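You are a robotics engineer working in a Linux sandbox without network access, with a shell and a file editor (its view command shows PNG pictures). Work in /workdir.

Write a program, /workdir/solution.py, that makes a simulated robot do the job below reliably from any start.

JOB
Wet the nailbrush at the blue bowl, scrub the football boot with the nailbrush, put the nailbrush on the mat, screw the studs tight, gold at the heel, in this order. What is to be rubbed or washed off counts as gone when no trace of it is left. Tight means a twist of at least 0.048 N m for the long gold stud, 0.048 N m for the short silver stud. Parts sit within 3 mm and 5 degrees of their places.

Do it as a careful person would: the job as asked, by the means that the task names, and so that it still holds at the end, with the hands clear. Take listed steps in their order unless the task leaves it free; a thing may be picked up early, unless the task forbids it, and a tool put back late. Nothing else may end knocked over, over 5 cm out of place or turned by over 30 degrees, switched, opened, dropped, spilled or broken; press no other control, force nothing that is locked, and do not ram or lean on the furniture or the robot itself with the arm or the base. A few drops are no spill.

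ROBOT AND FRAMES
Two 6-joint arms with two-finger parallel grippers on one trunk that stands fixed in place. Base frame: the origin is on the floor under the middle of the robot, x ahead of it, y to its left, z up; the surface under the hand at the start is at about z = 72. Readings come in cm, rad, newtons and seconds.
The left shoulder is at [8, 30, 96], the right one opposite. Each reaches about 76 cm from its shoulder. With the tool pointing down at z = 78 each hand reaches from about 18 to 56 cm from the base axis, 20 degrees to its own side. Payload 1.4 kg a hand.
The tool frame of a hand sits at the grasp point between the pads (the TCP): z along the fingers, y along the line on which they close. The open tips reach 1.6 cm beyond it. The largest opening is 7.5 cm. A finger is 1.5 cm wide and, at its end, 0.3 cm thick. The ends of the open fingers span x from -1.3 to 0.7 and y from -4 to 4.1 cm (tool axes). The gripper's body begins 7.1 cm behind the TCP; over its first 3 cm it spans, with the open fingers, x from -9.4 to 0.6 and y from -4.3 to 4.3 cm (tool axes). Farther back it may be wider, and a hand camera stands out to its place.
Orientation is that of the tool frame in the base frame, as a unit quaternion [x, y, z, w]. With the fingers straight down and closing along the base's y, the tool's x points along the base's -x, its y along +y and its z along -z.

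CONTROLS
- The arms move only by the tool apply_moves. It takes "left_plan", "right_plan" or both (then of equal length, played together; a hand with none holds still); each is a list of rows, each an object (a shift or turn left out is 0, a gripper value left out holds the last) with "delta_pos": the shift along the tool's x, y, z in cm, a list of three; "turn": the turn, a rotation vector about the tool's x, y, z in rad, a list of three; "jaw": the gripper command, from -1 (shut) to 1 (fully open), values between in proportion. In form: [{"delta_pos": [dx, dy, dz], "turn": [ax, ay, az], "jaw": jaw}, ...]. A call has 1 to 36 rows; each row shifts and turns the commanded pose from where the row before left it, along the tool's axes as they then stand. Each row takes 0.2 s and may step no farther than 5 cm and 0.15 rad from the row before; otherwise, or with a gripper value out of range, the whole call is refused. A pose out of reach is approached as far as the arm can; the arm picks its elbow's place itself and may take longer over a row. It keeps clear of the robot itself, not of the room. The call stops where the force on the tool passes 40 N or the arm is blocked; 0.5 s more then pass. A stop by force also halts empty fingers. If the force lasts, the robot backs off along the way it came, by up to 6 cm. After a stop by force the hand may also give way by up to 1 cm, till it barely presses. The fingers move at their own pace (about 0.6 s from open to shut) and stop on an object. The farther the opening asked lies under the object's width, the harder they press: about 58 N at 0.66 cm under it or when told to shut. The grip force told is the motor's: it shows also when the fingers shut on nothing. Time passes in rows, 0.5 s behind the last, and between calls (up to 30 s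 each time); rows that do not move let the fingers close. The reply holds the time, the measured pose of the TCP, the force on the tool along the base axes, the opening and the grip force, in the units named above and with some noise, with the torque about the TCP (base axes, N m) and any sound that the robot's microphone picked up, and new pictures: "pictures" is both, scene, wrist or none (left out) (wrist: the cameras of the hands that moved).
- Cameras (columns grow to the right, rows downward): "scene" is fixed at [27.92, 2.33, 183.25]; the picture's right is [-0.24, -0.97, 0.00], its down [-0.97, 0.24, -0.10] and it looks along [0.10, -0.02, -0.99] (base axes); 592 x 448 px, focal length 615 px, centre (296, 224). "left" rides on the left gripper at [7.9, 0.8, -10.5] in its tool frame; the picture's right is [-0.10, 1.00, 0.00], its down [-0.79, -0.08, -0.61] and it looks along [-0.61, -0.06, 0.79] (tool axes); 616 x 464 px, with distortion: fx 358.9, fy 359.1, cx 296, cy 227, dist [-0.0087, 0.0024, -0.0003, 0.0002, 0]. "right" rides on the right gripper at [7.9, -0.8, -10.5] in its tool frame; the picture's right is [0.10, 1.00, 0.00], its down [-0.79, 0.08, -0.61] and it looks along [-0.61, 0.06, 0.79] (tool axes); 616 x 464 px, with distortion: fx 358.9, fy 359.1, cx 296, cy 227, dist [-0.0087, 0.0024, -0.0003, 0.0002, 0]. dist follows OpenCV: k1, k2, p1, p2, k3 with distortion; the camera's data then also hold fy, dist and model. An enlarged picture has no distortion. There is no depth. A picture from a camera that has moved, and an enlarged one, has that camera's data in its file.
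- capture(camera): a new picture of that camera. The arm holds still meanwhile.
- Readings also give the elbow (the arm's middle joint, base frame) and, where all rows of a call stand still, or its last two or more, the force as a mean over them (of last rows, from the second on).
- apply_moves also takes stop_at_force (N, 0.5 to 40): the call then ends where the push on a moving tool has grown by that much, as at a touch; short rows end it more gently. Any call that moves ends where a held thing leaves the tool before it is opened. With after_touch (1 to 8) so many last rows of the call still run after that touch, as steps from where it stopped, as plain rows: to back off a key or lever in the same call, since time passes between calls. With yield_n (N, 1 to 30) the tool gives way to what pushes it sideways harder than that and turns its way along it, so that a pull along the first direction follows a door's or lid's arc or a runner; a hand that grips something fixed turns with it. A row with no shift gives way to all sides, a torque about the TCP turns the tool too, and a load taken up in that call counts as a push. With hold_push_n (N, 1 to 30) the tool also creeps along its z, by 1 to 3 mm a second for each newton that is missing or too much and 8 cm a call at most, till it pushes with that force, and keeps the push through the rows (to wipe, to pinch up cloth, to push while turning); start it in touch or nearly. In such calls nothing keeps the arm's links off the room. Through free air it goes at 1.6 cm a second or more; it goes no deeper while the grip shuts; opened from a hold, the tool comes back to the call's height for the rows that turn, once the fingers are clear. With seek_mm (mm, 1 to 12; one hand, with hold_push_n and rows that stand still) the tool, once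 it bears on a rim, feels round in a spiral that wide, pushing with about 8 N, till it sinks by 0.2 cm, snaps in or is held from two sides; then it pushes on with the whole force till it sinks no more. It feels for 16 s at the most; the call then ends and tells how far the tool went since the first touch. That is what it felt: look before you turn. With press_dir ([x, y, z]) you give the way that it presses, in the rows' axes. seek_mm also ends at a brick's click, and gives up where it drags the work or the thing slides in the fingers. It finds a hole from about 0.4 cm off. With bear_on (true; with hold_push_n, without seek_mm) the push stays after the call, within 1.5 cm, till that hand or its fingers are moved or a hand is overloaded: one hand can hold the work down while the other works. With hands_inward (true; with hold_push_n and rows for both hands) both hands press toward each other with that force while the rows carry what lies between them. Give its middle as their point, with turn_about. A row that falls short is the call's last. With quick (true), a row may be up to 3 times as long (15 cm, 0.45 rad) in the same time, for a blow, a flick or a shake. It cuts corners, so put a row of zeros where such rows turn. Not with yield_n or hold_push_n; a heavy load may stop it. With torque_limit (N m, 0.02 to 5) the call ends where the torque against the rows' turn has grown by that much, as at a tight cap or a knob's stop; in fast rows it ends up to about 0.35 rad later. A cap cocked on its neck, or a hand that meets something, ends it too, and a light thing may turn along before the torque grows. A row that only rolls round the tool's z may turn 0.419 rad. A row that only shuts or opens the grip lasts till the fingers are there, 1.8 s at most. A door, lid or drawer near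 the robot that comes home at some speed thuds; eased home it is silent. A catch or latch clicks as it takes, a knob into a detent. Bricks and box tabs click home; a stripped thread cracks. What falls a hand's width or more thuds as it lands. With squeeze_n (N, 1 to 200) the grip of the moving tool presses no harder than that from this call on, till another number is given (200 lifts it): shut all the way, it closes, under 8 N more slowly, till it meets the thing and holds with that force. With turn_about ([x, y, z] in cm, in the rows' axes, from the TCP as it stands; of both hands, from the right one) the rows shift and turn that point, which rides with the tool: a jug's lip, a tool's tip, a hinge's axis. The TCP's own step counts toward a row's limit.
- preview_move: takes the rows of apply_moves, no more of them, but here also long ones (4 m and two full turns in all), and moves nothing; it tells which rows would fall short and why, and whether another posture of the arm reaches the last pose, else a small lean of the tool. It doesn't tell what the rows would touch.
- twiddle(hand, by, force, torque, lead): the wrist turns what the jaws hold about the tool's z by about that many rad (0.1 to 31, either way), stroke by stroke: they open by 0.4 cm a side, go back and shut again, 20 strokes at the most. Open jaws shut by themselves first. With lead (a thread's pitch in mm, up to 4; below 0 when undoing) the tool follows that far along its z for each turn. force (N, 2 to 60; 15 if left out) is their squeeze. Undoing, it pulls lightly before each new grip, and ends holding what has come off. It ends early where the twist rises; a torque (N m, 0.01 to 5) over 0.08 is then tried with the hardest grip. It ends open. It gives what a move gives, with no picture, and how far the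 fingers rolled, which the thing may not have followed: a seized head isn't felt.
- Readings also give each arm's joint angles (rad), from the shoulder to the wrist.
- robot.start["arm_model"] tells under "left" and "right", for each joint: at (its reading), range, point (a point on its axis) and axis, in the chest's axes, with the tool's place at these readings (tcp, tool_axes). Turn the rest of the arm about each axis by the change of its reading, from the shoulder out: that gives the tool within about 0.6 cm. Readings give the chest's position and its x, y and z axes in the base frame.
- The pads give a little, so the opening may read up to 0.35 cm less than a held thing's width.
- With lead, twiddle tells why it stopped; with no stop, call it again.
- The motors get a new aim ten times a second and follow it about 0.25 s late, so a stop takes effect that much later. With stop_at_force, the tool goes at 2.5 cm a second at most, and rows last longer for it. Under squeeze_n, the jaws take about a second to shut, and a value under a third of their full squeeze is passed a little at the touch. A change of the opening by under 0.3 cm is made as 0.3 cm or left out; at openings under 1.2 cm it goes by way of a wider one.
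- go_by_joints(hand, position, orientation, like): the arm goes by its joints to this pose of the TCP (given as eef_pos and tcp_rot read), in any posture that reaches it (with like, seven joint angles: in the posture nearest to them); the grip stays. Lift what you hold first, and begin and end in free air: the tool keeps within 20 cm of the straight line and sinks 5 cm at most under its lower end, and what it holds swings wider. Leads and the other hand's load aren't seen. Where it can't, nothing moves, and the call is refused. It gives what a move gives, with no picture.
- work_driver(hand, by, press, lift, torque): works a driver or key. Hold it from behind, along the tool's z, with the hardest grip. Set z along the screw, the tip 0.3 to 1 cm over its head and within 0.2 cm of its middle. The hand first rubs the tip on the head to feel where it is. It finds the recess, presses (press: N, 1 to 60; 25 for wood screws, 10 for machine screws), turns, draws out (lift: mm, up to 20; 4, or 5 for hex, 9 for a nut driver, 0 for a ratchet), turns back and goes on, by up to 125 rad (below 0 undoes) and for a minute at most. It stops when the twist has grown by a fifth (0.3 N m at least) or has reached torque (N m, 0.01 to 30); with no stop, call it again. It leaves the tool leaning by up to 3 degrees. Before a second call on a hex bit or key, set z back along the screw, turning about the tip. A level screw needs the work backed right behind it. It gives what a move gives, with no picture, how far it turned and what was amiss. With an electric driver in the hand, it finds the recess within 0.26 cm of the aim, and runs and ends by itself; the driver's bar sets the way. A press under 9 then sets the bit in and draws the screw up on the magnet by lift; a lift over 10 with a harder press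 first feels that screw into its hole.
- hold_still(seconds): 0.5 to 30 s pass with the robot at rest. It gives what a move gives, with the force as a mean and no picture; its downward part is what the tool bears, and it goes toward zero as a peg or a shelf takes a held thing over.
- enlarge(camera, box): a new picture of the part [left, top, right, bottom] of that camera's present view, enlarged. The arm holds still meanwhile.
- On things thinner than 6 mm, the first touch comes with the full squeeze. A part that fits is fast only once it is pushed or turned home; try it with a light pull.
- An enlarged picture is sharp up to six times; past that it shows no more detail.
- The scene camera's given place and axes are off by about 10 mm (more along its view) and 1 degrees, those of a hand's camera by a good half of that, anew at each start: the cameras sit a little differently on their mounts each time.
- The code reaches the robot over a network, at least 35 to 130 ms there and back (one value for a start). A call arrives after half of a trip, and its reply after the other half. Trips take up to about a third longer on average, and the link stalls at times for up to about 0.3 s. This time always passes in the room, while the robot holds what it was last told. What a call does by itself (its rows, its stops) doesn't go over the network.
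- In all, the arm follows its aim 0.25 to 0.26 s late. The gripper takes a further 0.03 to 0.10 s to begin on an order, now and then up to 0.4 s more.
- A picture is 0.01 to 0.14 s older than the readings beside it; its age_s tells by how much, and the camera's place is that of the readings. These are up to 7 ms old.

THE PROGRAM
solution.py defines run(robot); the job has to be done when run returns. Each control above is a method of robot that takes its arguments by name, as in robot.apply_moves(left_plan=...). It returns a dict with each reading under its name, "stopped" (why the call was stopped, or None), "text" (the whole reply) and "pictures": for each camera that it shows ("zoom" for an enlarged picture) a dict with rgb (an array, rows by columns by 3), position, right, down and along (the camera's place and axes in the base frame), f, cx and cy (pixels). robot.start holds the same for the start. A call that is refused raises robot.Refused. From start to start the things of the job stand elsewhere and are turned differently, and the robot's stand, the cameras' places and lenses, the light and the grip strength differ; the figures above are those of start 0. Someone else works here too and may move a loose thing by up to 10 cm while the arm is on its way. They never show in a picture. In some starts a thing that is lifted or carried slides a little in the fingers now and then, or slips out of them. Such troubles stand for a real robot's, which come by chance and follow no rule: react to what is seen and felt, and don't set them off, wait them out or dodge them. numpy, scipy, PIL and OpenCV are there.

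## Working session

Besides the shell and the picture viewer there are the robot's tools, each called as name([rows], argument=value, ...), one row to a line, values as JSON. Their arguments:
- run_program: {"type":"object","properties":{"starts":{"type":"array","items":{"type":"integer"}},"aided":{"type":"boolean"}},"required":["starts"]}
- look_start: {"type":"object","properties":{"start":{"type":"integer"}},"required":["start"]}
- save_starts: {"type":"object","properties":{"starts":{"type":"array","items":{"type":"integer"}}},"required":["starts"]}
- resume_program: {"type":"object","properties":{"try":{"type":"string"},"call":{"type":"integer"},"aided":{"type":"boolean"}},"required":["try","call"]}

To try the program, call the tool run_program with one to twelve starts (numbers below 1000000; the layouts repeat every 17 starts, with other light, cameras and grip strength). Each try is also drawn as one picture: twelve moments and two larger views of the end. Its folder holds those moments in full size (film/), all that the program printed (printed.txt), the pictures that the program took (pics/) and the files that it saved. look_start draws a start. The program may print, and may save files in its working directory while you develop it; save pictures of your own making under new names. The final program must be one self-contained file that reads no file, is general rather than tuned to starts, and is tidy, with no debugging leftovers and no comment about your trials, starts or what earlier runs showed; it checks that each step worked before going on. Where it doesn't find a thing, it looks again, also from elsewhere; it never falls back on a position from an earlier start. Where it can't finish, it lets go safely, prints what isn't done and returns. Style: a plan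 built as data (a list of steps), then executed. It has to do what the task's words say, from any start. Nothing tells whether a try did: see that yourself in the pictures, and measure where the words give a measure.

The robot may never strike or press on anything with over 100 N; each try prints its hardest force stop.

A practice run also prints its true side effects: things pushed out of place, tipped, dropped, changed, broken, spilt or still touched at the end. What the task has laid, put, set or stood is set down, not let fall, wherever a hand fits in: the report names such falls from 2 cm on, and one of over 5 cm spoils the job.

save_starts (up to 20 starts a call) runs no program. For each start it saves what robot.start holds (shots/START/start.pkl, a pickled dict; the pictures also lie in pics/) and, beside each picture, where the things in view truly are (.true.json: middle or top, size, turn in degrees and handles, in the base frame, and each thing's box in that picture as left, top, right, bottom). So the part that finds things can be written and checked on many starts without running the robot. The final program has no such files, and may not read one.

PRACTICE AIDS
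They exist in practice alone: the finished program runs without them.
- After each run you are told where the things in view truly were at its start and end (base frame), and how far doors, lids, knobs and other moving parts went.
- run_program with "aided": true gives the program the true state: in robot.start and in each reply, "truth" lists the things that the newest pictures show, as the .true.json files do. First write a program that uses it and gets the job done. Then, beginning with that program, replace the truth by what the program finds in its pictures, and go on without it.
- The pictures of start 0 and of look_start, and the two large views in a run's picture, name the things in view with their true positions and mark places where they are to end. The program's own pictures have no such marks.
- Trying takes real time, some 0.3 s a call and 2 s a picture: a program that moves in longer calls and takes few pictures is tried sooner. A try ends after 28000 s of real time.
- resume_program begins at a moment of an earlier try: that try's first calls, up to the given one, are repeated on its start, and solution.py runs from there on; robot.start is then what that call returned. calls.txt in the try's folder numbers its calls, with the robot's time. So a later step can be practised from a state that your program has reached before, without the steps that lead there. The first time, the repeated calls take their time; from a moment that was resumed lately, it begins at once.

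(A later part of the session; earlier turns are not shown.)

```bash
cd /workdir; ls; wc -l src/p*.py; cat src/p8_fit.py
```

```text
bak
build.py
full.py
layouts.pkl
lg.sh
lint.py
pics
runs
sheet.py
shots
solution.py
src
start0
studR.pkl
v
   246 src/p1_core.py
   282 src/p2_arm.py
   125 src/p3_boot.py
   263 src/p4_stud.py
   257 src/p5_space.py
   205 src/p6_things.py
   342 src/p7_look.py
   416 src/p7_wash.py
   474 src/p8_fit.py
    78 src/p9_plan.py
  2688 total


# ---------------------------------------------------------------- handling a stud

WASHER_TOP = 0.07                         # above the sole
STARTED = 0.45                            # from the washer up to a stud whose thread has just caught
PITCH = 0.08
GRIP = np.array([0.22, 0.0, 1.32])        # where a leaning hand takes the hexagon, tool frame
ROUND_STUD = 3.1                          # opening that clears the hexagon's corners
LEANS = [attitude(0, lean) for lean in np.arange(-35, 51, 5) * DEG]
STROKE = 122 * DEG
UNFIT = 5.0                               # drawback of a grip that cannot start the thread


def hand_heading(R):
    return heading(R[..., 1]) - np.pi / 2


def hand_lean(held):
    """Lean of a hand that holds a stud upright."""
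    return np.arctan2(-held.axis[..., 0], -held.axis[..., 2])


def holding_axes(held, yaw, tilt=0.0):
    """Tool axes at a heading that hold a stud with its cone tilted forward by an angle."""
    sideways = unit(np.array([0, 1.0, 0]) - held.axis * held.axis[1])
    return spin(UP, yaw) @ spin((0, 1, 0), tilt) @ np.array([np.cross(sideways, held.axis), sideways, held.axis])


def upright(held, tip, yaw):
    """Tool pose at a heading that holds a stud upright with its pin's end at a point."""
    R = holding_axes(held, yaw)
    return tip - R @ held.tip, R


def leaning(point, yaw, lean, grip=GRIP):
    R = attitude(yaw, lean)
    return point - R @ grip, R


def square_grips(stud, points):
    """Tool poses that take a stud's hexagon between nearly level jaws, each with its drawback."""
    for k, across in enumerate(level(np.arange(12) * 30 * DEG) @ stud.R.T):
        if abs(across[2]) < 0.35:
            forward = unit(np.cross(across, UP))
            axes = np.array([forward, across, np.cross(forward, across)]).T
            for R, (point, drawback) in itertools.product(axes @ LEANS, points):
                yield (stud.middle - R @ point, R), drawback + 0.5 * (k % 2 == 0)


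def skew_grips(stud, points):
    """Tool poses that take a stud between level jaws at any heading, only to move it."""
    for axes in spin(UP, np.arange(0, 360, 15) * DEG):
        width = (stud.hull() - stud.middle) @ axes[:, 1]
        middle = stud.middle + (width.min() + width.max()) / 2 * axes[:, 1]
        for R, (point, drawback) in itertools.product(axes @ LEANS, points):
            yield (middle - R @ point, R), drawback + 4 * abs(stud.axis @ axes[:, 1])


# Ways to take a stud, the best first: the grips, their opening, the least gap, and grip points with their drawbacks.
TAKES = [(square_grips, ROUND_STUD, 0.1, [(GRIP, 0.0), ((-0.15, 0, 1.35), 0.1), ((0.33, 0, 1.45), 0.3)]),
         (square_grips, 2.55, -0.1, [(GRIP, 0.6), ((-0.15, 0, 1.35), 0.7), ((-0.5, 0, 1.35), 0.9),
                                     ((0.3, 0, 1.48), 1.0), ((-0.3, 0, 1.48), 1.1)]),
         (skew_grips, 3.6, 0.0, [((0, 0, 1.2), 6.0), ((0, 0, 1.42), 6.3)])]


def find_seat(sketch, near, span=0.3):
    """The washer of a socket in a picture, up to `span` cm from a place."""
    return search(Rings(near, WASHER), [sketch], np.arange(-span, span + 0.01, 0.1), loose=(0.6, 0.003), reach=0.07)


def arc(pose_at, start, end, step=0.135):
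    return [pose_at(yaw) for yaw in np.linspace(start, end, 2 + int(abs(end - start) / step))[1:]]


class Fitter(Washer):
    """Finds the studs, starts them in their sockets and screws them tight, all with the left hand."""

    def __init__(self, robot):
        super().__init__(robot)
        self.tight, self.tried = set(), []

    # -- plans

    def swing(self, point, pose_at, skip=()):
        """The range of headings round a point, a stroke wide at the most, through which the hand turns freely."""
        arm, straight = self.left, heading(point - self.left.base)
        yaws = straight + np.arange(-99, 100, 3) * DEG
        free = self.scene.room(arm, [pose_at(yaw) for yaw in yaws], ROUND_STUD, skip) > 0.02
        labels, count = ndimage.label(free)
        if not count:
            return straight, straight
        low, high = yaws[labels == np.bincount(labels)[1:].argmax() + 1][[0, -1]]
        half = min(STROKE, high - low) / 2
        middle = np.clip(straight, low + half, high - half)
        return middle - half, middle + half

    def heading_near(self, yaw):
        """The hand's present heading, counted within half a turn of a given one."""
        return yaw + wrap(hand_heading(self.left.pose()[1]) - yaw)

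    def above(self, pose, height):
        """A pose higher up, and drawn back as far as the arm's reach asks."""
        arm = self.left
        poses = [(pose[0] + height * (UP - back * level(hand_heading(pose[1]))), pose[1]) for back in (0, 0.3, 0.6, 1.0)]
        return poses[np.minimum(arm.chain.margin(arm.joints(*stack(poses))), 0.04).argmax()]

    def start_drawback(self, socket, held):
        """How badly a grip on a stud serves for starting it in a socket."""
        lean, (x, _, z) = hand_lean(held), held.middle
        if not (24 * DEG < lean < 54 * DEG and abs(held.axis[1]) < 0.3 and -0.65 < x < 0.6 and z < 1.72):
            return UNFIT + abs(wrap(lean - 42 * DEG))
        key = socket, len(self.scene.studs), round(lean / DEG / 2), tuple(np.round([x, z, held.axis[1]], 1))
            seat = self.scene.boot.sockets[socket]
            self.known[key] = np.ptp(self.swing(seat, lambda yaw: upright(held, seat, yaw)))
        return 3 * (STROKE - self.known[key]) + 3 * abs(lean - 43 * DEG) if self.known[key] > 64 * DEG else UNFIT + 0.3

    def best_take(self, stud, socket):
        """The least drawback at which a stud can be taken, and the pose and opening for it."""
        arm, best = self.left, (np.inf, None, None)
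        for grips, opening, gap, points in TAKES:
            poses, drawbacks = zip(*grips(stud, points))
            places, axes = stack(poses)
            room, free = np.full(len(poses), np.inf), np.arange(len(poses))
            for up, width in ((0, opening), (1.2, opening), (2.6, opening), (0, FLATS)):
                if len(free):
                    here = self.scene.room(arm, [raised(poses[i], up) for i in free], width, (stud,))
                    room[free] = np.minimum(room[free], here)
                    free = free[room[free] > gap]
            eyes = places + axes @ arm.mount[0]
            blind = np.mean([np.any([hidden(eyes, stud.middle + up * UP, solid) for solid in self.scene.solids(stud)], 0)
                             for up in (-0.3, 0.1, 0.5)], 0)
            for i in free:
                repeats = sum(np.linalg.norm(p - places[i]) < 1.5 and np.trace(R.T @ axes[i]) > 2.85 for p, R in self.tried)
                drawback = drawbacks[i] + 2 * blind[i] + 0.25 / (room[i] + 0.15) + 0.6 * repeats
                drawback += 0.3 * wrap(hand_heading(axes[i]) - heading(stud.p - arm.base)) ** 2
                drawback += self.start_drawback(socket, stud.seen_from(poses[i]))
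                best = min(best, (drawback, poses[i], opening), key=lambda b: b[0])
            if best[0] < 10:
                break
        return best

    def best_lay(self, socket):
        """Where and how to put the held stud down so that it can be taken better."""
        arm, scene, options = self.left, self.scene, []
        held, cone, now = arm.held, 109 if arm.held.kind == "gold" else 120, arm.pose()[1]
        ways = [(holding_axes(held, 0, tilt * DEG), abs(tilt) / 40) for tilt in (0, 40, -40, 90, -90, cone, -cone)]
        ways += [(spin(UP, -hand_heading(now)) @ now, 0.5)] if abs(held.axis[1]) > 0.2 else []
        for (R, drawback), turn in itertools.product(ways, np.arange(-90, 91, 30) * DEG):
            for place in scene.boot.world(list(itertools.product((-21.5, -16, -8.5), range(-18, 19, 6), [BOARD]))):
                stud = held.carried((np.zeros(3), spin(UP, heading(place - arm.base) + turn) @ R))
                stud.p = stud.p + (place - stud.middle) * [1, 1, 0] + (scene.ground(place) - stud.hull()[:, 2].min()) * UP
                if all(np.linalg.norm(other.p - stud.p) > 4.5 for other in scene.studs):
                    options.append((stud, drawback + 0.3 * (scene.ground(place) == scene.table)))
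        studs, drawbacks = zip(*options)
        room = np.min([scene.room(arm, [raised(held.holder(stud), up) for stud in studs], ROUND_STUD) for up in (0, 2.6)], 0)
        drawbacks = np.where(room > 0.05, drawbacks + 0.1 / (abs(room) + 0.05), np.inf)
        tried = [i for i in np.argsort(drawbacks + 0.01 * np.sin(np.arange(len(studs))))[:30] if room[i] > 0.05]
        if not tried:
            raise Trouble("there is no place to put the stud down")
        return studs[min(tried, key=lambda i: 0.3 * drawbacks[i] + self.best_take(studs[i], socket)[0])]

    # -- handling

    def feel_stud(self, span=0.8):
        """Make sure that the stud is still in the hand and see how it sits there; the picture."""
        arm = self.left
        if arm.opening < 0.25:
            arm.held, self.scene.searched = None, False
            raise Trouble("the stud left the hand")
        seen, sketch = self.watch(arm.load(), span)
        if seen.score < 0.4:
            held = arm.held
            turns = from_vector(np.array(list(itertools.product((-20, 0, 20), (-40, -20, 0, 20, 40), (-20, 0, 20)))) * DEG)
            guesses = [held.placed(held.middle - R @ held.R @ held.CENTRE, R @ held.R).carried(arm.pose()) for R in turns]
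            seen = max(seen, best_match(sketch, guesses, 1.0, 10), key=lambda stud: stud.score)
        if seen.score > SEEN:
            arm.held = seen.seen_from(arm.pose())
        return sketch

    def take_stud(self, stud, grip, opening):
        arm, scene = self.left, self.scene
        self.tried.append(grip)
        arm.set_opening(opening)
        scene.travel(arm, raised(grip, 2.6))
        arm.resync()
        arm.relax()
        wanted, seen = stud.seen_from(grip), named_like(self.examine(stud.middle, stud, 1.2), stud)
        if seen.score < SEEN:
            scene.searched = False
            raise Trouble("the stud is not where it was")
        same = np.linalg.norm(seen.middle - stud.middle) < 1.0 and np.linalg.norm(to_vector(seen.R @ stud.R.T)) < 10 * DEG
        stud.p, stud.R, stud.sureness = seen.p, seen.R, 0.0
        if not same:
            return self.rest(stud)
        arm.line(raised(wanted.holder(stud), 1.9), step=0.7)
        arm.settle(raised(wanted.holder(stud), 1.9), wanted.middle, (0.3, 0.12, 0.4), arm.pose()[1], tries=2)
        arm.line(raised(wanted.holder(stud), 0.2), step=0.7)
        for attempt in range(6):
            arm.settle(wanted.holder(stud), wanted.middle, (0.12, 0.025, 0.12), arm.pose()[1], tries=3)
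            arm.relax()
            seen = self.watch(stud)[0]
            if seen.score < SEEN or np.linalg.norm(to_vector(seen.R @ stud.R.T)) > 14 * DEG:
                if attempt:
                    arm.rise(2.6)
                    return self.rest(stud)
                continue
            stud.p, stud.R, stud.sureness = seen.p, seen.R, seen.sureness
            miss = stud.seen_from(arm.pose()).middle - wanted.middle
            if abs(miss[1]) < 0.035 + 0.01 * attempt and np.linalg.norm(miss) < 0.16:
                break
        held = stud.seen_from(arm.pose())
        arm.set_opening(0, rest=9, squeeze_n=6)
        if 1.3 < arm.opening < opening - 0.3:
            scene.studs.remove(stud)
            arm.held = held
            arm.set_opening(0, rest=3, squeeze_n=40)
        else:
            arm.set_opening(opening, rest=4)
        self.debug('taken')
        arm.rise(3, step=0.8)

    def lay_stud(self, place):
        arm = self.left
        self.scene.travel(arm, raised(arm.held.holder(place), 2.6))
        self.feel_stud()
        pose = named_like(arm.held.carried(arm.pose()), place).seen_from(arm.pose()).holder(place)
        arm.line(raised(pose, 0.5), step=0.7)
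        arm.line(raised(pose, -0.25), step=0.15, rest=2)
        arm.relax()
        self.scene.studs.append(self.rest(arm.load()))
        arm.held = None
        arm.set_opening(max(ROUND_STUD, arm.opening + 1.2), rest=6)
        arm.rise(2.6, step=0.7)

    def fetch(self, socket):
        """Get a stud of the right kind into the hand in a grip that can start it, by way of other grips if need be."""
        arm, scene = self.left, self.scene
        for _ in range(12):
            if arm.held:
                self.feel_stud()
                if arm.held.kind == KINDS[socket] and self.start_drawback(socket, arm.held) < UNFIT:
                    return
                self.lay_stud(self.best_lay(socket))
            if not scene.searched:
                self.survey()
            if socket in self.screwed:
                return
            takes = [(*self.best_take(stud, socket), stud) for stud in scene.studs
                     if stud.kind == KINDS[socket] and stud not in self.screwed.values()]
            takes.sort(key=lambda take: take[0] - 20 * (take[3].p[2] > scene.boot.p[2]))     # those on the sole first
            _, grip, opening, stud = takes[0] if takes else [None] * 4
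            if grip is None:
                scene.searched = False
                raise Trouble(f"no {KINDS[socket]} stud can be taken")
            self.take_stud(stud, grip, opening)
        raise Trouble("the stud cannot be brought upright")

    # -- screwing

    def occupied(self, socket, seat):
        """Whether a stud that was lost stands in a socket already; if so, count it as started."""
        if socket not in self.seats:
            return False
        sketch = self.close_up(seat + UP, 5)
        sketch.view.solids.append(self.left.load().solid())
        guesses = [Stud(KINDS[socket], seat + STARTED * UP, spin(UP, yaw * DEG)) for yaw in (0, 15, 30, 45)]
        stud = best_match(sketch, guesses, 0.4, 3)
        self.debug('occupied %.2f %s' % (stud.score, stands_at(stud, seat)))
        if stud.score > SURE and stands_at(stud, seat):
            self.screwed[socket] = stud
            self.scene.studs = [known for known in self.scene.studs if np.linalg.norm(known.p - stud.p) > 1.5] + [stud]
        return socket in self.screwed

    def start_thread(self, socket):
        """Set the held stud on a socket and turn it till its thread has caught."""
        arm, scene = self.left, self.scene
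        seat = self.seats.get(socket, scene.boot.sockets[socket] + WASHER_TOP * UP)
        high = self.swing(seat, lambda yaw: upright(arm.held, seat, yaw))[1]
        scene.travel(arm, self.above(upright(arm.held, seat, high), 4))
        arm.resync()
        arm.relax()
        self.feel_stud()
        if self.occupied(socket, seat):
            return
        washer = find_seat(self.close_up(seat, 3.5), seat)
        washer = washer if washer.score > 0.28 else find_seat(self.close_up(seat, 6), seat, 1.2)
        if washer.score < 0.22:
            self.seats.pop(socket, None)
            raise Trouble("the socket was not made out")
        self.seats[socket] = washer.p
        for offset in (0, 0, 0.14, -0.14, 0.28, -0.28):
            if self.start_drawback(socket, arm.held) >= UNFIT:
                raise Trouble("the stud has slid in the fingers")
            if self.first_turn(socket, *self.aim_stud(socket, offset)):
                return
        arm.rise(3)
        raise Trouble("the thread did not catch")

    def aim_stud(self, socket, offset):
        """Bring the held stud's pin right over its socket, or `offset` cm beyond; that place and the hand's heading."""
        arm, seat = self.left, self.seats[socket]
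        high = self.swing(seat, lambda yaw: upright(arm.held, seat, yaw))[1]
        arm.follow(arc(lambda yaw: upright(arm.held, seat + 0.9 * UP, yaw), self.heading_near(high), high), rest=0)
        arm.line(upright(arm.held, seat + 0.35 * UP, high), step=0.7)
        for attempt in range(5):
            arm.relax()
            sketch = self.feel_stud(0.4)
            sketch.view.solids.append(arm.load().solid())
            washer, side = find_seat(sketch, seat), unit(np.cross(seat - sketch.view.p, UP))
            washer = washer if washer.score > 0.2 else find_seat(sketch, seat, 1.0)
            aside, higher = (washer.p - seat) @ side, (washer.p - seat)[2]
            if washer.score > 0.25 and abs(aside) < 0.3:
                self.seats[socket] = seat = seat + 0.8 * (aside * side + (abs(higher) > 0.3) * higher * UP)
            aim = seat + offset * np.cross(UP, side)
            miss = arm.load().tip - aim
            if np.linalg.norm(miss[:2]) < 0.06 + 0.01 * attempt and miss[2] < 0.7:
                break
            arm.settle(upright(arm.held, aim + 0.28 * UP, high), arm.held.tip, (0.04, 0.04, 0.15), tries=4)
        return aim, high

    def first_turn(self, socket, aim, high):
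        """Press the stud down, turn it and pull lightly. Unless it then comes up, let go of it and say so."""
        arm, caught = self.left, True
        low = self.swing(aim, lambda yaw: upright(arm.held, aim - 0.2 * UP, yaw))[0]
        poses = [upright(arm.held, aim - depth * UP, high) for depth in (-0.05, 0.1, 0.25, 0.4, 0.4)]
        aims = arm.aims(arm.joints(*stack(poses + arc(lambda yaw: upright(arm.held, aim - 0.35 * UP, yaw), high, low, 0.1))))
        try:
            arm.send(aims + aims[-1:])
            self.debug('first turn %.0f %.0f' % (high / DEG, low / DEG))
            pressed = min(arm.load().tip[2], aim[2] + 0.1)
            for _ in range(2):
                arm.rise(0.7, step=0.2)
                self.debug('pulled')
            self.feel_stud()
            caught = arm.load().tip[2] < pressed + 0.55
            if caught:
                self.seats[socket][2] = arm.load().p[2] - STARTED
        finally:
            if caught and arm.held:
                self.screwed[socket], arm.held = arm.load(), None
                self.scene.studs.append(self.screwed[socket])
                arm.relax()
                arm.set_opening(ROUND_STUD, rest=3)
                arm.rise(2.6, step=0.7)
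        return caught

    def run_down(self, socket):
        """Turn a started stud stroke by stroke till it stands so fast that it forces the jaws apart."""
        spanner, seated, spun = Spanner(self, socket), None, False
        arm, stud = self.left, spanner.stud
        for turns in (6.5, 2, 2, 6.5, 2, 2):
            if not spanner.approach():
                del self.screwed[socket]
                self.scene.searched = False
                raise Trouble("the stud does not stand in its socket")
            seated = seated or max(spanner.seat[2] + 0.25, stud.p[2] - 0.25)
            if spun and stud.p[2] > seated + 0.1:
                del self.screwed[socket]
                raise Trouble("the stud turns without going down")
            spanner.lower()
            if stud.p[2] < seated and spanner.stands_fast():
                self.tight.add(socket)
                return arm.rise(3, step=0.7)
            spun = spanner.runs_freely(turns) and turns > 6
            arm.back_off()
        raise Trouble("the stud does not get tight")

    def screw_in(self, socket):
        if socket not in self.screwed:
            self.fetch(socket)
        if socket not in self.screwed:
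            self.start_thread(socket)
        if self.left.held:
            self.lay_stud(self.best_lay(socket))
        if socket not in self.tight:
            self.run_down(socket)


class Spanner:
    """The left hand on a started stud: it shuts on two flats, turns from a high heading to a low one and swings back."""

    def __init__(self, fitter, socket):
        self.fitter, self.arm, self.stud, self.seat = fitter, fitter.left, fitter.screwed[socket], fitter.seats[socket]
        point = self.seat + 0.6 * UP
        swings = [(lean, *fitter.swing(self.seat, lambda yaw: leaning(point, yaw, lean), (self.stud,)))
                  for lean in np.array([50, 45, 40, 35, 53]) * DEG]
        self.lean, low, high = max(swings, key=lambda swing: round(swing[2] - swing[1], 1))
        if high - low < 62 * DEG:
            raise Trouble("the hand has no room to turn the stud")
        ends = self.arm.joints(*stack([leaning(point, yaw, self.lean) for yaw in (low, high)]))
        if high - low < 120 * DEG or self.arm.chain.margin(ends).min() < 0.06:
            low, high = (low + high) / 2 - 30 * DEG, min(high, (low + high) / 2 + 45 * DEG)
        self.low, self.high = low, high

    @property
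    def start(self):
        """The highest heading at which the jaws lie along two flats."""
        return self.high + 2 * DEG - (self.high + 2 * DEG - heading(self.stud.R[:, 0])) % (60 * DEG)

    def at(self, yaw, up=0.0):
        return leaning(np.r_[self.stud.p[:2], max(self.stud.middle[2], self.seat[2] + 0.6) + up], yaw, self.lean)

    def see(self, span=0.5):
        """Whether the stud shows upright in its place; if so, note how far it has come and how it is turned."""
        stud = self.stud
        stud.R = spin(UP, heading(stud.R[:, 0]))
        seen = self.fitter.watch(stud, span, (0, -20, 20))[0]
        if seen.score < SEEN or seen.tilt > 8 * DEG or np.linalg.norm(seen.p - stud.p) > span + 0.4:
            return False
        stud.p, stud.R = seen.p, spin(UP, heading(seen.R[:, 0]))
        return True

    def approach(self):
        """Go above the stud; whether it is seen from there, or else from another side."""
        self.fitter.scene.travel(self.arm, self.fitter.above(self.at(self.start), 2.6))
        self.arm.resync()
        if self.see(0.9):
            return True
        self.arm.line(self.fitter.above(self.at(self.low + 10 * DEG), 2.6))
        return self.see(0.9)

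    def lower(self):
        self.arm.line(self.fitter.above(self.at(self.start), 2.6))
        self.arm.line(self.at(self.start, 0.2), step=0.7)

    def swing_back(self, up, rest):
        self.arm.follow(arc(lambda yaw: self.at(yaw, up), self.fitter.heading_near(self.low), self.start), rest)

    def let_go(self):
        self.stud.R = spin(UP, hand_heading(self.arm.pose()[1]))
        self.arm.jaw = 2 * ROUND_STUD / FULL_OPENING - 1
        self.arm.relax(2)

    def take(self, look):
        """Swing back and shut the jaws; their opening."""
        arm = self.arm
        self.swing_back(0.2, 2 * look)
        if look and self.see():
            self.swing_back(0.1, 0)
        arm.follow([self.at(self.start)] * 7, rest=0, jaws=[arm.jaw] + [-1.0] * 6, squeeze_n=25)
        self.debug('shut %s' % (arm.pose()[0] - self.at(self.start)[0]))
        if np.linalg.norm(arm.pose()[0] - self.at(self.start)[0]) > 0.8:
            self.let_go()
            arm.astray = True
            raise Stopped("the hand has drifted off the stud")
        return arm.opening

    def turn(self, end, step, **options):
        """Turn to a heading and let go; the opening that the jaws had there."""
        try:
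            self.arm.follow(arc(self.at, self.start, end, step), **options)
            self.debug('turned')
            return self.arm.opening
        finally:
            self.let_go()

    def runs_freely(self, turns):
        """Whether the stud makes that many turns without a rise of the twist."""
        askew = False
        try:
            for stroke in range(round(turns * 6 / (np.degrees(self.high - self.low) // 60))):
                askew = abs(self.take(stroke % 4 == 0 or askew) - FLATS + 0.08) > 0.08
                self.stud.p = self.stud.p - PITCH * (self.start - self.low) / (2 * np.pi) * UP
                self.turn(self.low, 0.135, torque_limit=0.15)
        except Stopped:
            return False
        return True

    def stands_fast(self):
        """Whether the stud's corners force the turning jaws apart, which takes several times the twist asked for."""
        shut = self.take(True)
        return self.turn(self.start - 27 * DEG, 0.05, rest=2) > shut + 0.1 and shut > FLATS - 0.2
```

```bash
cd /workdir; cat src/p5_space.py
```

```text
# ---------------------------------------------------------------- keeping clear of things

TRUNK = (-10, -41, 79), (14, 41, 86)      # the robot's own top plate
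STUD_AREA = (-24, -21, TABLE), (0, 23, BOARD + 2.5)       # in front of the boot
TABLE_AREA = (-23, -42, -99), (15, 22, 99)                # what is carried should stay above this
FINGER_Z = np.array([-5.1, -3.4, -2.3, -1.2, -0.3, 0.4, 1.0, 1.45])
FINGER_BACK = np.array([-8.6, -5.6, -4.1, -2.7, -2.0, -1.55, -1.1, -0.8])
FINGER_FRONT = np.linspace(0.7, 0.4, 8)
FINGER_THICK = np.array([3.2, 2.3, 1.6, 1.0, 0.75, 0.55, 0.35, 0.2])


def hand_spheres(opening, camera_y):
    """Spheres (x, y, z, radius) that cover a hand in its tool frame, padded more the farther from the tips."""
    spheres = [(x, side * (opening / 2 + 0.08 + y), z, 0.12)
               for z, back, front, thick in zip(FINGER_Z, FINGER_BACK, FINGER_FRONT, FINGER_THICK)
               for x in np.linspace(back, front, 3 if z > -1 else 5) for y in (0, thick) for side in (-1, 1)]
    spheres += [(x, y, z, 0.8) for x in np.linspace(-8.6, -0.2, 4) for y in np.linspace(-3.5, 3.5, 4) for z in (-6.5, -9.3)]
    spheres += [(x, camera_y, -11.5, 0.7) for x in (0.5, 2.5, 4.5, 6.5)]
    spheres += [(8.7, camera_y, -11.5, 1.3), (-4.35, 0, -11, 3.1), (-4.35, 0, -14, 3.1)]
    spheres = np.array(spheres)
    spheres[:, 3] += np.minimum(0.45, 0.045 * np.linalg.norm(spheres[:, :3] - [0, 0, 1.5], axis=1))
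    return spheres


def box_distance(points, low, high):
    d = np.maximum(np.asarray(low) - points, points - np.asarray(high))
    return np.linalg.norm(np.maximum(d, 0), axis=-1) + np.minimum(d.max(-1), 0)


class Scene:
    """What is known about the things on the table."""

    def __init__(self, arms):
        self.arms = arms
        self.boot = self.bowl = self.brush = self.mat = None
        self.studs, self.searched = [], False

    @property
    def table(self):
        return self.boot.p[2] + TABLE if self.boot else TABLE_HEIGHT

    def ground(self, points):
        """Height of what lies under points: the sole (if they are above it), the rack, the board or the table."""
        x, y, z = np.moveaxis(self.boot.local(points), -1, 0)
        return self.boot.p[2] + np.select([(sole_distance(x, y) < 0) & (z > -2), (abs(x + 12.5) < 1.25) & (abs(y) < 14),
                                           (abs(x + 5) < 13) & (abs(y) < 22)], [0, RACK, BOARD], TABLE)

    def solids(self, skip=None):
        """What may hide a stud from a camera."""
        pose = self.boot.p, self.boot.R
        rack = block(pose, (-13.75, -14, TABLE), (-11.25, 14, RACK - 0.1))
        board = block(pose, (-18, -22, TABLE), (8, 22, BOARD - 0.3))
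        boot = block(pose, (-4.8, -13.6, -9), (4.8, 13.6, -0.4))
        return [rack, board, boot] + [stud.solid() for stud in self.studs if stud is not skip]

    def screens(self):
        """What may hide the brush from a camera: the boot and the bowl's wall."""
        wall = [block((self.bowl.p, R), (6.2, -1.8, -BOWL_HEIGHT), (6.85, 1.8, 0)) for R in spin(UP, np.arange(12) * 30 * DEG)]
        return self.solids()[2:] + wall

    def distance(self, points, skip=()):
        if self.boot is None:
            return np.minimum(points[..., 2] - TABLE_HEIGHT - 16, 62 - points[..., 0])
        local = self.boot.local(points)
        gaps = [local[..., 2] - TABLE, box_distance(local, (-18, -22, TABLE), (8, 22, BOARD)),
                box_distance(local, (-13.75, -14, TABLE), (-11.25, 14, RACK)),
                box_distance(local, (20, -99, TABLE), (99, 99, 14)),
                box_distance(np.stack([sole_distance(local[..., 0], local[..., 1]), local[..., 2]], -1), (-99, -99), (0, 0)),
                box_distance(local, (-4, -11, TABLE), (4, 11, BOARD - 0.3)) - 1.5]
        if not self.searched:
            gaps.append(box_distance(local, *STUD_AREA))
        for stud in self.studs:
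            if stud not in skip:
                x, y, z = np.moveaxis((points - stud.p) @ stud.R, -1, 0)
                height = CONES[stud.kind][2]
                gaps.append(box_distance(np.stack([np.hypot(x, y) - np.interp(z, [0.8, height], [1.0, 0.6]), z], -1),
                                         (-9, -0.2), (0, height)))
        if self.bowl and self.bowl not in skip:
            x, y, z = np.moveaxis(points - self.bowl.p, -1, 0)
            gaps.append(box_distance(np.stack([np.hypot(x, y), z], -1), (6.25, -9), (6.95, 0)))
        if self.brush and self.brush not in skip:
            gaps.append(box_distance((points - self.brush.p) @ self.brush.R, -BRUSH * [0.5, 0.5, 1], BRUSH * [0.5, 0.5, 0]))
        return np.min(gaps, 0)

    def clearance(self, arm, q, opening=None, load=None, skip=(), solids=()):
        """Smallest gap between the things and an arm with a load (a body in the tool frame), per posture."""
        spheres = hand_spheres(arm.opening if opening is None else opening, arm.mount[0][1])
        spheres = np.vstack([spheres, load.spheres()]) if load else spheres
        p, R, joints, axes = arm.chain.forward(np.nan_to_num(q) + arm.error[:6])
        hand = p[:, None] + spheres[:, :3] @ np.swapaxes(R, 1, 2)
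        motor = joints[:, 4] + 2.5 * axes[:, 4] * np.sign(((joints[:, 4] - joints[:, 5]) * axes[:, 4]).sum(1, keepdims=True))
        links = np.stack([motor, joints[:, 4], joints[:, 3], (2 * joints[:, 3] + joints[:, 2]) / 3], 1)
        points, radii = np.concatenate([hand, links], 1), np.r_[spheres[:, 3], 5.0, 5.5, 5.0, 4.0]
        gaps = self.distance(points + arm.error[6:9], skip) - radii
        if solids:
            gaps = np.minimum(gaps, solid_distance(points + arm.error[6:9], solids) - radii)
        points, radii = points[:, radii > 0.7], radii[radii > 0.7]
        upper = joints[:, 2:3] - joints[:, 1:2]
        part = ((points - joints[:, 1:2]) * upper).sum(-1, keepdims=True) / (upper ** 2).sum(-1, keepdims=True)
        part = np.clip(part, -0.3, 0.7)
        own = np.minimum(box_distance(points, *TRUNK) - np.maximum(radii + 1.0, 5.4),
                         np.linalg.norm(points - joints[:, 1:2] - part * upper, axis=-1) - 6.5 - radii)
        return np.minimum(gaps.min(1), own.min(1))

    def overhang(self, arm, q):
        """How far beyond the table a loaded hand is."""
        return box_distance(self.boot.local(arm.pose_at(q)[0]), *TABLE_AREA).clip(0) if arm.held else np.zeros(len(q))

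    def room(self, arm, poses, opening=None, skip=()):
        """Ease of poses: the gap (cm) to the things, or 20 times the joints' margin (rad) if that is less."""
        q = arm.joints(*stack(poses))
        room = 20 * (arm.chain.margin(q) - 0.02)
        reached = room > 0
        if reached.any():
            room[reached] = np.minimum(room[reached], self.clearance(arm, q[reached], opening, skip=skip))
        return np.where(reached, room, -9.0)

    def get_free(self, arm):
        """After a stop: move a little the way that gains most room, and get in step with the robot again."""
        p, R = arm.pose()
        inward = unit((arm.base - p) * [1, 1, 0])
        ways = [between((p, R), (p + 3 * unit(way), R), 1.1)
                for way in (UP, UP + 0.5 * inward, UP - 0.5 * inward, UP - R[:, 2], -R[:, 2], UP + 2 * inward, inward)]
        q = arm.joints(*stack(sum(ways, [])))
        room = np.minimum(self.clearance(arm, q, None, arm.held), 0.5)
        room = np.where(arm.chain.margin(q) > -0.02, room, -9).reshape(len(ways), -1)
        if room.min(1).max() > -9:
            arm.follow(ways[(room.min(1) + room[:, -1] - 0.03 * np.arange(len(ways))).argmax()])
        arm.resync()

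    def travel(self, arm, pose, skip=()):
        """Take an arm through free air to a pose."""
        goal = arm.joints(*pose)
        if not arm.chain.margin(goal) > -0.02:
            raise Trouble(f"the {arm.side} arm cannot reach there")
        for _ in range(2):
            aims = arm.aims(Route(self, arm, goal, skip).plan())
            arm.send(aims + aims[-1:] * 2)
            if np.linalg.norm(arm.pose()[0] - pose[0]) < 1.5:
                return
            arm.resync()
        arm.astray = True
        raise Trouble(f"the {arm.side} arm did not get there")

    def lookouts(self, arm, points, distances, steep=0.5):
        """Postures in free air for looking down at points; the camera's places; which points each one shows."""
        target, (place, axes) = points.mean(0), arm.camera()
        for rolls in ((0,), (0, -0.7, 0.7, -1.4, 1.4)):
            grid = np.array(list(itertools.product(np.arange(-1.2, 1.21, 0.2), np.arange(-0.3, 1.0, 0.15), distances, rolls,
                                                   (-0.5, 0, 0.5) if arm.held else (0,), np.arange(-0.45, 0.2, 0.12), [1])))
            R = attitude(heading(target - arm.base) + grid[:, 0], grid[:, 1])
            ray = (R @ axes @ unit(grid[:, 4:])[..., None])[..., 0]
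            R = from_vector(ray * grid[:, 3:4]) @ R
            eyes = target - grid[:, 2:3] * ray
            q = arm.joints(eyes - R @ place, R)
            good = arm.chain.margin(q) > 0.06
            good[good] = (self.clearance(arm, q[good], load=arm.held) > 3.5) & (self.overhang(arm, q[good]) == 0)
            if arm.held or (-ray[good, 2] > steep + 0.05).sum() > 30:
                break
        if not good.any():
            raise Trouble(f"the {arm.side} hand has no place to look from")
        good &= -ray[:, 2] > min(steep, -ray[good, 2].min() - 0.25)
        return q[good], eyes[good], arm.in_view((points - eyes[good, None]) @ R[good] + place)


class Route:
    """A way through free air from where an arm is to a goal posture."""

    WEIGHTS = np.array([2, 2, 1.5, 1, 1, 0.7])

    def __init__(self, scene, arm, goal, skip):
        self.scene, self.arm, self.skip, self.ends = scene, arm, skip, np.array([arm.q, goal])
        other = scene.arms[arm is scene.arms[0]]
        self.solids = other.solids() + ([other.load().solid()] if other.held else [])
        self.places = arm.pose_at(self.ends)[0]
        self.tight = np.minimum(self.gaps(self.ends), 1.5) - 0.25
        self.wanted = 2.0                   # the gap (cm) to be kept from 10 cm beyond the ends on

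    def gaps(self, q):
        return self.scene.clearance(self.arm, q, None, self.arm.held, self.skip, self.solids)

    def free(self, q):
        away = np.linalg.norm(self.arm.pose_at(q)[0][:, None] - self.places, axis=2)
        return self.gaps(q) > np.minimum((self.tight + 0.1 * self.wanted * away).min(1), self.wanted)

    def steps(self, a, b, fine=1.0):
        (p0, p1), (R0, R1) = self.arm.pose_at(np.array([a, b]))
        size = max(np.linalg.norm(p1 - p0) / 3.5, np.linalg.norm(to_vector(R0.T @ R1)) / 0.125, abs(b - a).max() / 0.14)
        n = max(1, int(np.ceil(size * fine)))
        return a + (b - a) * np.arange(1, n + 1)[:, None] / n

    def likely_stops(self):
        """Postures above and behind the ends, and high over the table."""
        arm, stops = self.arm, []
        for p, R in zip(*arm.pose_at(np.vstack([self.ends, self.ends.mean(0)]))):
            inward = unit((arm.base - p) * [1, 1, 0])
            for shift in (4 * UP, 9 * UP, 17 * UP, -5 * R[:, 2], -12 * R[:, 2], 10 * UP + 6 * inward, 20 * UP + 8 * inward):
                stops.append(arm.joints(p + shift, R))
            for radius, height in ((36, 98), (48, 98), (42, 110)):
                stops.append(arm.joints(arm.base * [1, 1, 0] - radius * inward + height * UP, attitude(heading(-inward), 0.6)))
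        stops = np.array(stops)
        return list(stops[(arm.chain.margin(stops) > 0.03) & self.free(np.nan_to_num(stops))])

    def random_stops(self):
        """Postures that join the ends, found by growing a tree of free moves from each of them."""
        chance, trees = np.random.default_rng(0), [[[end]] for end in self.ends]

        def grow(tree, target):
            branch = min(tree, key=lambda branch: np.linalg.norm((branch[-1] - target) * self.WEIGHTS))
            path = self.steps(branch[-1], target, 2.5)
            count = np.r_[self.free(path), False].argmin()
            if count < len(path):
                count = count * 3 // 4
            if count:
                tree.append(branch + [path[count - 1]])
            return count / len(path)

        for _ in range(900):
            trees.reverse()
            branch = trees[0][chance.integers(len(trees[0]))]
            target = branch[-1] + chance.uniform(0.1, 0.7) * chance.normal(size=6) / self.WEIGHTS
            if self.arm.chain.margin(target) > 0.02 and grow(trees[0], target) and grow(trees[1], trees[0][-1][-1]) == 1:
                return trees[0][-1][1:] + trees[1][-1][1:]
        return []

    def shortest(self, stops):
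        """The postures along the shortest free way by some stops, or None."""
        nodes = np.vstack([self.ends, *stops])
        cost = np.linalg.norm((nodes[:, None] - nodes) * self.WEIGHTS, axis=2) + 0.1
        cost[:, 2:] += 0.2 * self.scene.overhang(self.arm, nodes)[2:]
        queue, done = [(0.0, 0.0, (0,))], set()
        while queue:
            _, spent, chain = heapq.heappop(queue)
            last = chain[-1]
            if last in done or (len(chain) > 1 and not self.free(self.steps(nodes[chain[-2]], nodes[last], 2.5)).all()):
                continue
            if last == 1:
                return np.vstack([self.steps(nodes[i], nodes[j]) for i, j in zip(chain, chain[1:])])
            done.add(last)
            for i in set(range(len(nodes))) - done:
                heapq.heappush(queue, (spent + cost[last, i] + cost[i, 1] * (i != 1), spent + cost[last, i], chain + (i,)))

    def plan(self):
        path = self.shortest(self.likely_stops()) if self.tight[1] > -0.9 else None
        for wanted in (1.8, 0.9) if self.tight[1] > -0.9 else ():
            if path is None:
                self.wanted = wanted
                stops = self.random_stops()
                self.wanted -= 0.15
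                self.tight -= 0.03
                path = self.shortest(stops + self.likely_stops())
        if path is None:
            self.arm.astray = self.tight[0] < 1
            raise Trouble(f"there is no free way for the {self.arm.side} arm")
        return path
```

```bash
cd /workdir; cat src/off.py; cat src/ed.py; cat /tmp/t4.py; echo ----; cat /tmp/t1.py; echo ----; cat /tmp/t2.py; cat src/p9_plan.py; cat build.py
```

```text
import sys; sys.path.insert(0,'/workdir/src'); sys.path.insert(0,'/workdir')
import dev,pickle,json,glob,time; dev.load(globals())
from PIL import Image
from sheet import sheet
def pic(f):
    d=json.load(open(f[:-4]+'.json')); d['rgb']=np.array(Image.open(f).convert('RGB')); return d
def show(ims,cols=4,w=None,out='/workdir/v/a.png'):
    ims=[np.dstack([i]*3) if i.ndim==2 else i for i in ims]
    if w: ims=[cv2.resize(i,(w,w*i.shape[0]//i.shape[1]),interpolation=cv2.INTER_AREA) for i in ims]
    H=max(i.shape[0] for i in ims); W=max(i.shape[1] for i in ims)
    ims=[np.pad(i,((0,H-i.shape[0]),(0,W-i.shape[1]),(0,0))) for i in ims]
    while len(ims)%cols: ims.append(0*ims[0])
    Image.fromarray(np.vstack([np.hstack(ims[i:i+cols]) for i in range(0,len(ims),cols)]).astype(np.uint8)).save(out)
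def draw(view,stud,sk=None,crop=1.7,size=380):
    P,A,L=stud.edges(view.p)
    if sk is not None: k=sk.visible(P); P,A=P[k],A[k]
    c=view.pixels(stud.middle); s=view.scale(stud.middle)*crop; z=size/2/s
    M=np.array([[z,0,size/2-z*c[0]],[0,z,size/2-z*c[1]]])
    im=cv2.warpAffine((255*(view.rgb/255)**.7).astype(np.uint8),M,(size,size),flags=cv2.INTER_CUBIC)
    for a,b in zip(view.pixels(P-.03*A),view.pixels(P+.03*A)):
        cv2.line(im,tuple(((M@[*a,1])*16).astype(int)),tuple(((M@[*b,1])*16).astype(int)),(255,0,255),1,cv2.LINE_AA,4)
    cv2.putText(im,'%s %.2f t%.0f'%(stud.kind[0],stud.score,stud.tilt/DEG),(2,13),0,.45,(255,0,0),1)
    return im
def data(run):
    out=[]
    with open(run+'/data.pkl','rb') as f:
        while True:
            try: d=pickle.load(f)
            except EOFError: return out
            v=View.__new__(View); v.solids=hand_solids(d['pose'],d['opening']); v.__dict__.update(d['view']); v.rgb=cv2.imdecode(d.pop('png'),1); d['view']=v
            for k,b in d.items():
                if isinstance(b,dict) and 'score' in b:
                    C=Stud if 'kind' in b else Rings if 'radii' in b else Brush; o=C.__new__(C); o.__dict__.update(b); d[k]=o
            out.append(d)
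def offline(n):
    class R: start=pickle.load(open('/workdir/shots/%d/start.pkl'%n,'rb'))
    T=pickle.load(open('/workdir/layouts.pkl','rb'))[n]; get=lambda k:[t for t in T if k in t['name']]
    b=get('boot')[0]['centre']; sc=Scene((Arm(R,'left'),Arm(R,'right'))); sc.boot=Boot([b[0],b[1],86.4],0)
    return sc,*sc.arms,get
def station(n,C):
    sc,L,A,get=offline(n); J=C(L.robot); J.scene=sc; J.left,J.right=L,A
    b=get('brush')[0]; sc.brush=Brush(np.r_[b['centre'][:2],76],spin(UP,b['yaw']*DEG)); sc.bowl=Rings(np.r_[get('bowl')[0]['centre'][:2],77],BOWL_RIM); sc.mat=Body(np.array(get('mat')[0]['top']),spin(UP,np.pi/2))
    return J,get
ln=lambda P:'lean %.0f head %.0f'%(np.arccos(-P[1][2,2])/DEG,wrap(hand_heading(P[1]))/DEG) if P else 'NONE'
def sub(f,a,b):
    s=open(f).read(); assert s.count(a)==1,(f,a,s.count(a)); open(f,'w').write(s.replace(a,b))
def cut(f,a,b,new):
    s=open(f).read(); assert s.count(a)==1,(f,a,s.count(a)); i=s.index(a); j=s.index(b,i) if b else len(s); open(f,'w').write(s[:i]+new+s[j:])
C,A,B,D,S,T,W,F,P=['/workdir/src/'+n+'.py' for n in('p1_core','p2_arm','p3_boot','p4_stud','p5_space','p6_things','p7_wash','p8_fit','p9_plan')]
L='/workdir/src/p7_look.py'
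exec(open('/workdir/src/off.py').read()); import cloudpickle_ as cp
J=cp.load(None,'/workdir/runs/032_start136/state13.pkl',Worker,globals())
sc=J.scene; arm=J.left; seat=J.seats[1]; stud=J.screwed[1]
print(seat,stud.p,J.screwed[0].p,J.seats[0], sc.boot.sockets[:2], [ (s.kind,s.p) for s in sc.studs])
st=heading(seat-arm.base); yaws=st+np.arange(-99,100,6)*DEG
print((yaws/DEG).round())
for lean in (50,45,40,35,53):
    print(lean,sc.room(arm,[leaning(seat+.6*UP,y,lean*DEG) for y in yaws],3.1,(stud,)).round(2))
J=cp.load(None,'/workdir/runs/032_start143/state10.pkl',Worker,globals())
sc=J.scene; arm=J.left
s=[s for s in sc.studs if s.tilt>3 and s.p[1]>30][0]
d,g,o=J.best_take(s,3); print(ln(g),g[0],sc.room(arm,[g],o,(s,)))
q=arm.joints(*g); print(q, arm.chain.margin(q)); p,R,P,A=arm.chain.forward(q+arm.error[:6]); print(P, arm.chain.range)
----
exec(open('/workdir/src/off.py').read())
rng=np.random.default_rng(1)
tot=collections.Counter()
t0=time.time()
for n in (0,2,3,10,15,16):
    J,get=station(n,Worker); sc=J.scene; sc.searched=True; sc.brush=None; arm=J.left
    for k in range(14):
        kind=rng.choice(['gold','silver']); poses=[s for s in resting_poses(kind) if s.tilt>1]
        s=poses[rng.integers(len(poses))]; area=NEAR_AREA if k%2 else WIDE_AREA
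        p=sc.boot.world([*rng.uniform(*area),BOARD]); 
        if sc.distance(p[None]+1.5*UP)[0]<0.4: continue
        s.p=s.p+np.r_[p[:2],sc.ground(p)]; sc.studs=[s]; sock=0 if kind=='gold' else 4
        d,g,o=J.best_take(s,sock); tag='near' if k%2 else 'wide'
        tot[tag,o]+=1
        if o==3.6:
            arm.q=arm.joints(*raised(g,3)); arm.held=s.seen_from(g); sc.studs=[]
            try:
                t=time.time(); l=J.best_lay(sock); sc.studs=[l]; arm.held=None; d2,g2,o2=J.best_take(l,sock)
                print(n,sc.boot.local(s.middle),'t%.0f'%(s.tilt/DEG),'%.1f'%d,ln(g),'ay %.2f'%(s.axis@g[1][:,1]),'-> lay',sc.boot.local(l.middle),'t%.0f'%(l.tilt/DEG),'%.1f'%d2,o2,'%.1fs'%(time.time()-t))
            except Trouble as e: print(n,'no lay',e)
            arm.held=None
        elif o is None: print(n,'NONE',s.middle,sc.boot.local(s.middle),'t%.0f'%(s.tilt/DEG))
print(tot,time.time()-t0)
----
exec(open('/workdir/src/off.py').read())
for n,loc in ((0,(-7.2,-17.9)),(0,(-8.5,0)),(2,(-8.5,10)),(15,(-16,0)),(15,(-21,5)),(10,(-8.5,-15))):
    J,get=station(n,Worker); sc=J.scene; sc.searched=True; sc.brush=None; arm=J.left
    out=''
    for s in resting_poses('silver'):
        if abs(s.tilt/DEG-120)>1: continue
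        p=sc.boot.world([*loc,BOARD]); s.p=s.p+np.r_[p[:2],sc.ground(p)]; sc.studs=[s]
        d,g,o=J.best_take(s,4); out+={3.1:'A',2.55:'b',3.6:'r',None:'.'}[o]
    print(n,loc,out)


# ---------------------------------------------------------------- the plan

SOCKET_ORDER = {4: "far toe", 5: "near toe", 2: "far middle", 3: "near middle", 0: "far heel", 1: "near heel"}
Step = collections.namedtuple("Step", "goal action arguments tries vital", defaults=((), 6, True))


class Worker(Fitter):
    """Carries out a plan, and leaves everything safe whatever comes of it."""

    def recover(self):
        for arm in (self.left, self.right):
            if arm.astray:
                self.scene.get_free(arm)
            self.lost_brush(arm)

    def attempt(self, step):
        """Whether a step came off within its tries."""
        for _ in range(step.tries):
            try:
                self.recover()
                step.action(*step.arguments)
                return True
            except Exception as trouble:
                print(f"{step.goal}: {trouble}")
        return False

    def let_go(self, arm):
        """Set down what a hand holds, in a good place or else on what lies under it."""
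        if isinstance(arm.held, Stud):
            self.attempt(Step("put the stud down", lambda: arm.held and self.lay_stud(self.best_lay(0)), tries=2))
        elif arm.held:
            self.attempt(Step("put the brush down", self.stow_brush, tries=2))
        if arm.held:
            spheres = arm.load().spheres()
            height = (spheres[:, 2] - spheres[:, 3] - self.scene.ground(spheres[:, :3])).min()
            self.attempt(Step("lower the hand", lambda: arm.line(raised(arm.pose(), -height), 1.0, stop_at_force=15), tries=1))
            arm.held = None
            arm.set_opening(min(arm.opening + 1.5, FULL_OPENING), rest=4)
            arm.back_off()

    def withdraw(self):
        for arm in (self.left, self.right):
            self.let_go(arm)
        for arm in (self.left, self.right):
            self.park(arm)

    def carry_out(self, plan):
        undone = {step.goal: None for step in plan}
        for step in plan:
            if self.attempt(step):
                undone.pop(step.goal, None)
            elif step.vital:
                break
        self.attempt(Step("clear the hands", self.withdraw, tries=3))
        print("Not done: " + "; ".join(undone) if undone else "The job is done.")


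def make_plan(worker):
    studs = [Step(f"screw a {KINDS[socket]} stud tight in the {place} socket", worker.screw_in, (socket,), vital=False)
             for socket, place in SOCKET_ORDER.items()]
    return [Step("find the boot, the bowl, the brush and the mat", worker.find_things, tries=3),
            Step("calibrate the left hand", worker.calibrate, (worker.left, 5), 3),
            Step("calibrate the right hand", worker.calibrate, (worker.right, 4), 3),
            Step("wet the brush at the bowl", worker.wet_brush, tries=10),
            Step("scrub the boot", worker.scrub, tries=10),
            Step("put the brush on the mat", worker.stow_brush, tries=10),
            Step("calibrate the left hand for the studs", worker.calibrate, (worker.left, 7), 3),
            *studs,
            *studs,         # one that failed may come off once the others are out of its way
            Step("free the hands", worker.withdraw, tries=3),
            Step("leave the brush on the mat", worker.check_brush, tries=3)]


def run(robot):
    worker = Worker(robot)
    worker.carry_out(make_plan(worker))
import sys,re; sys.path.insert(0,'/workdir/src'); import dev
s=''.join(l for l in dev.source().splitlines(True) if 'self.debug(' not in l)
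open(sys.argv[1],'w').write(s)
```

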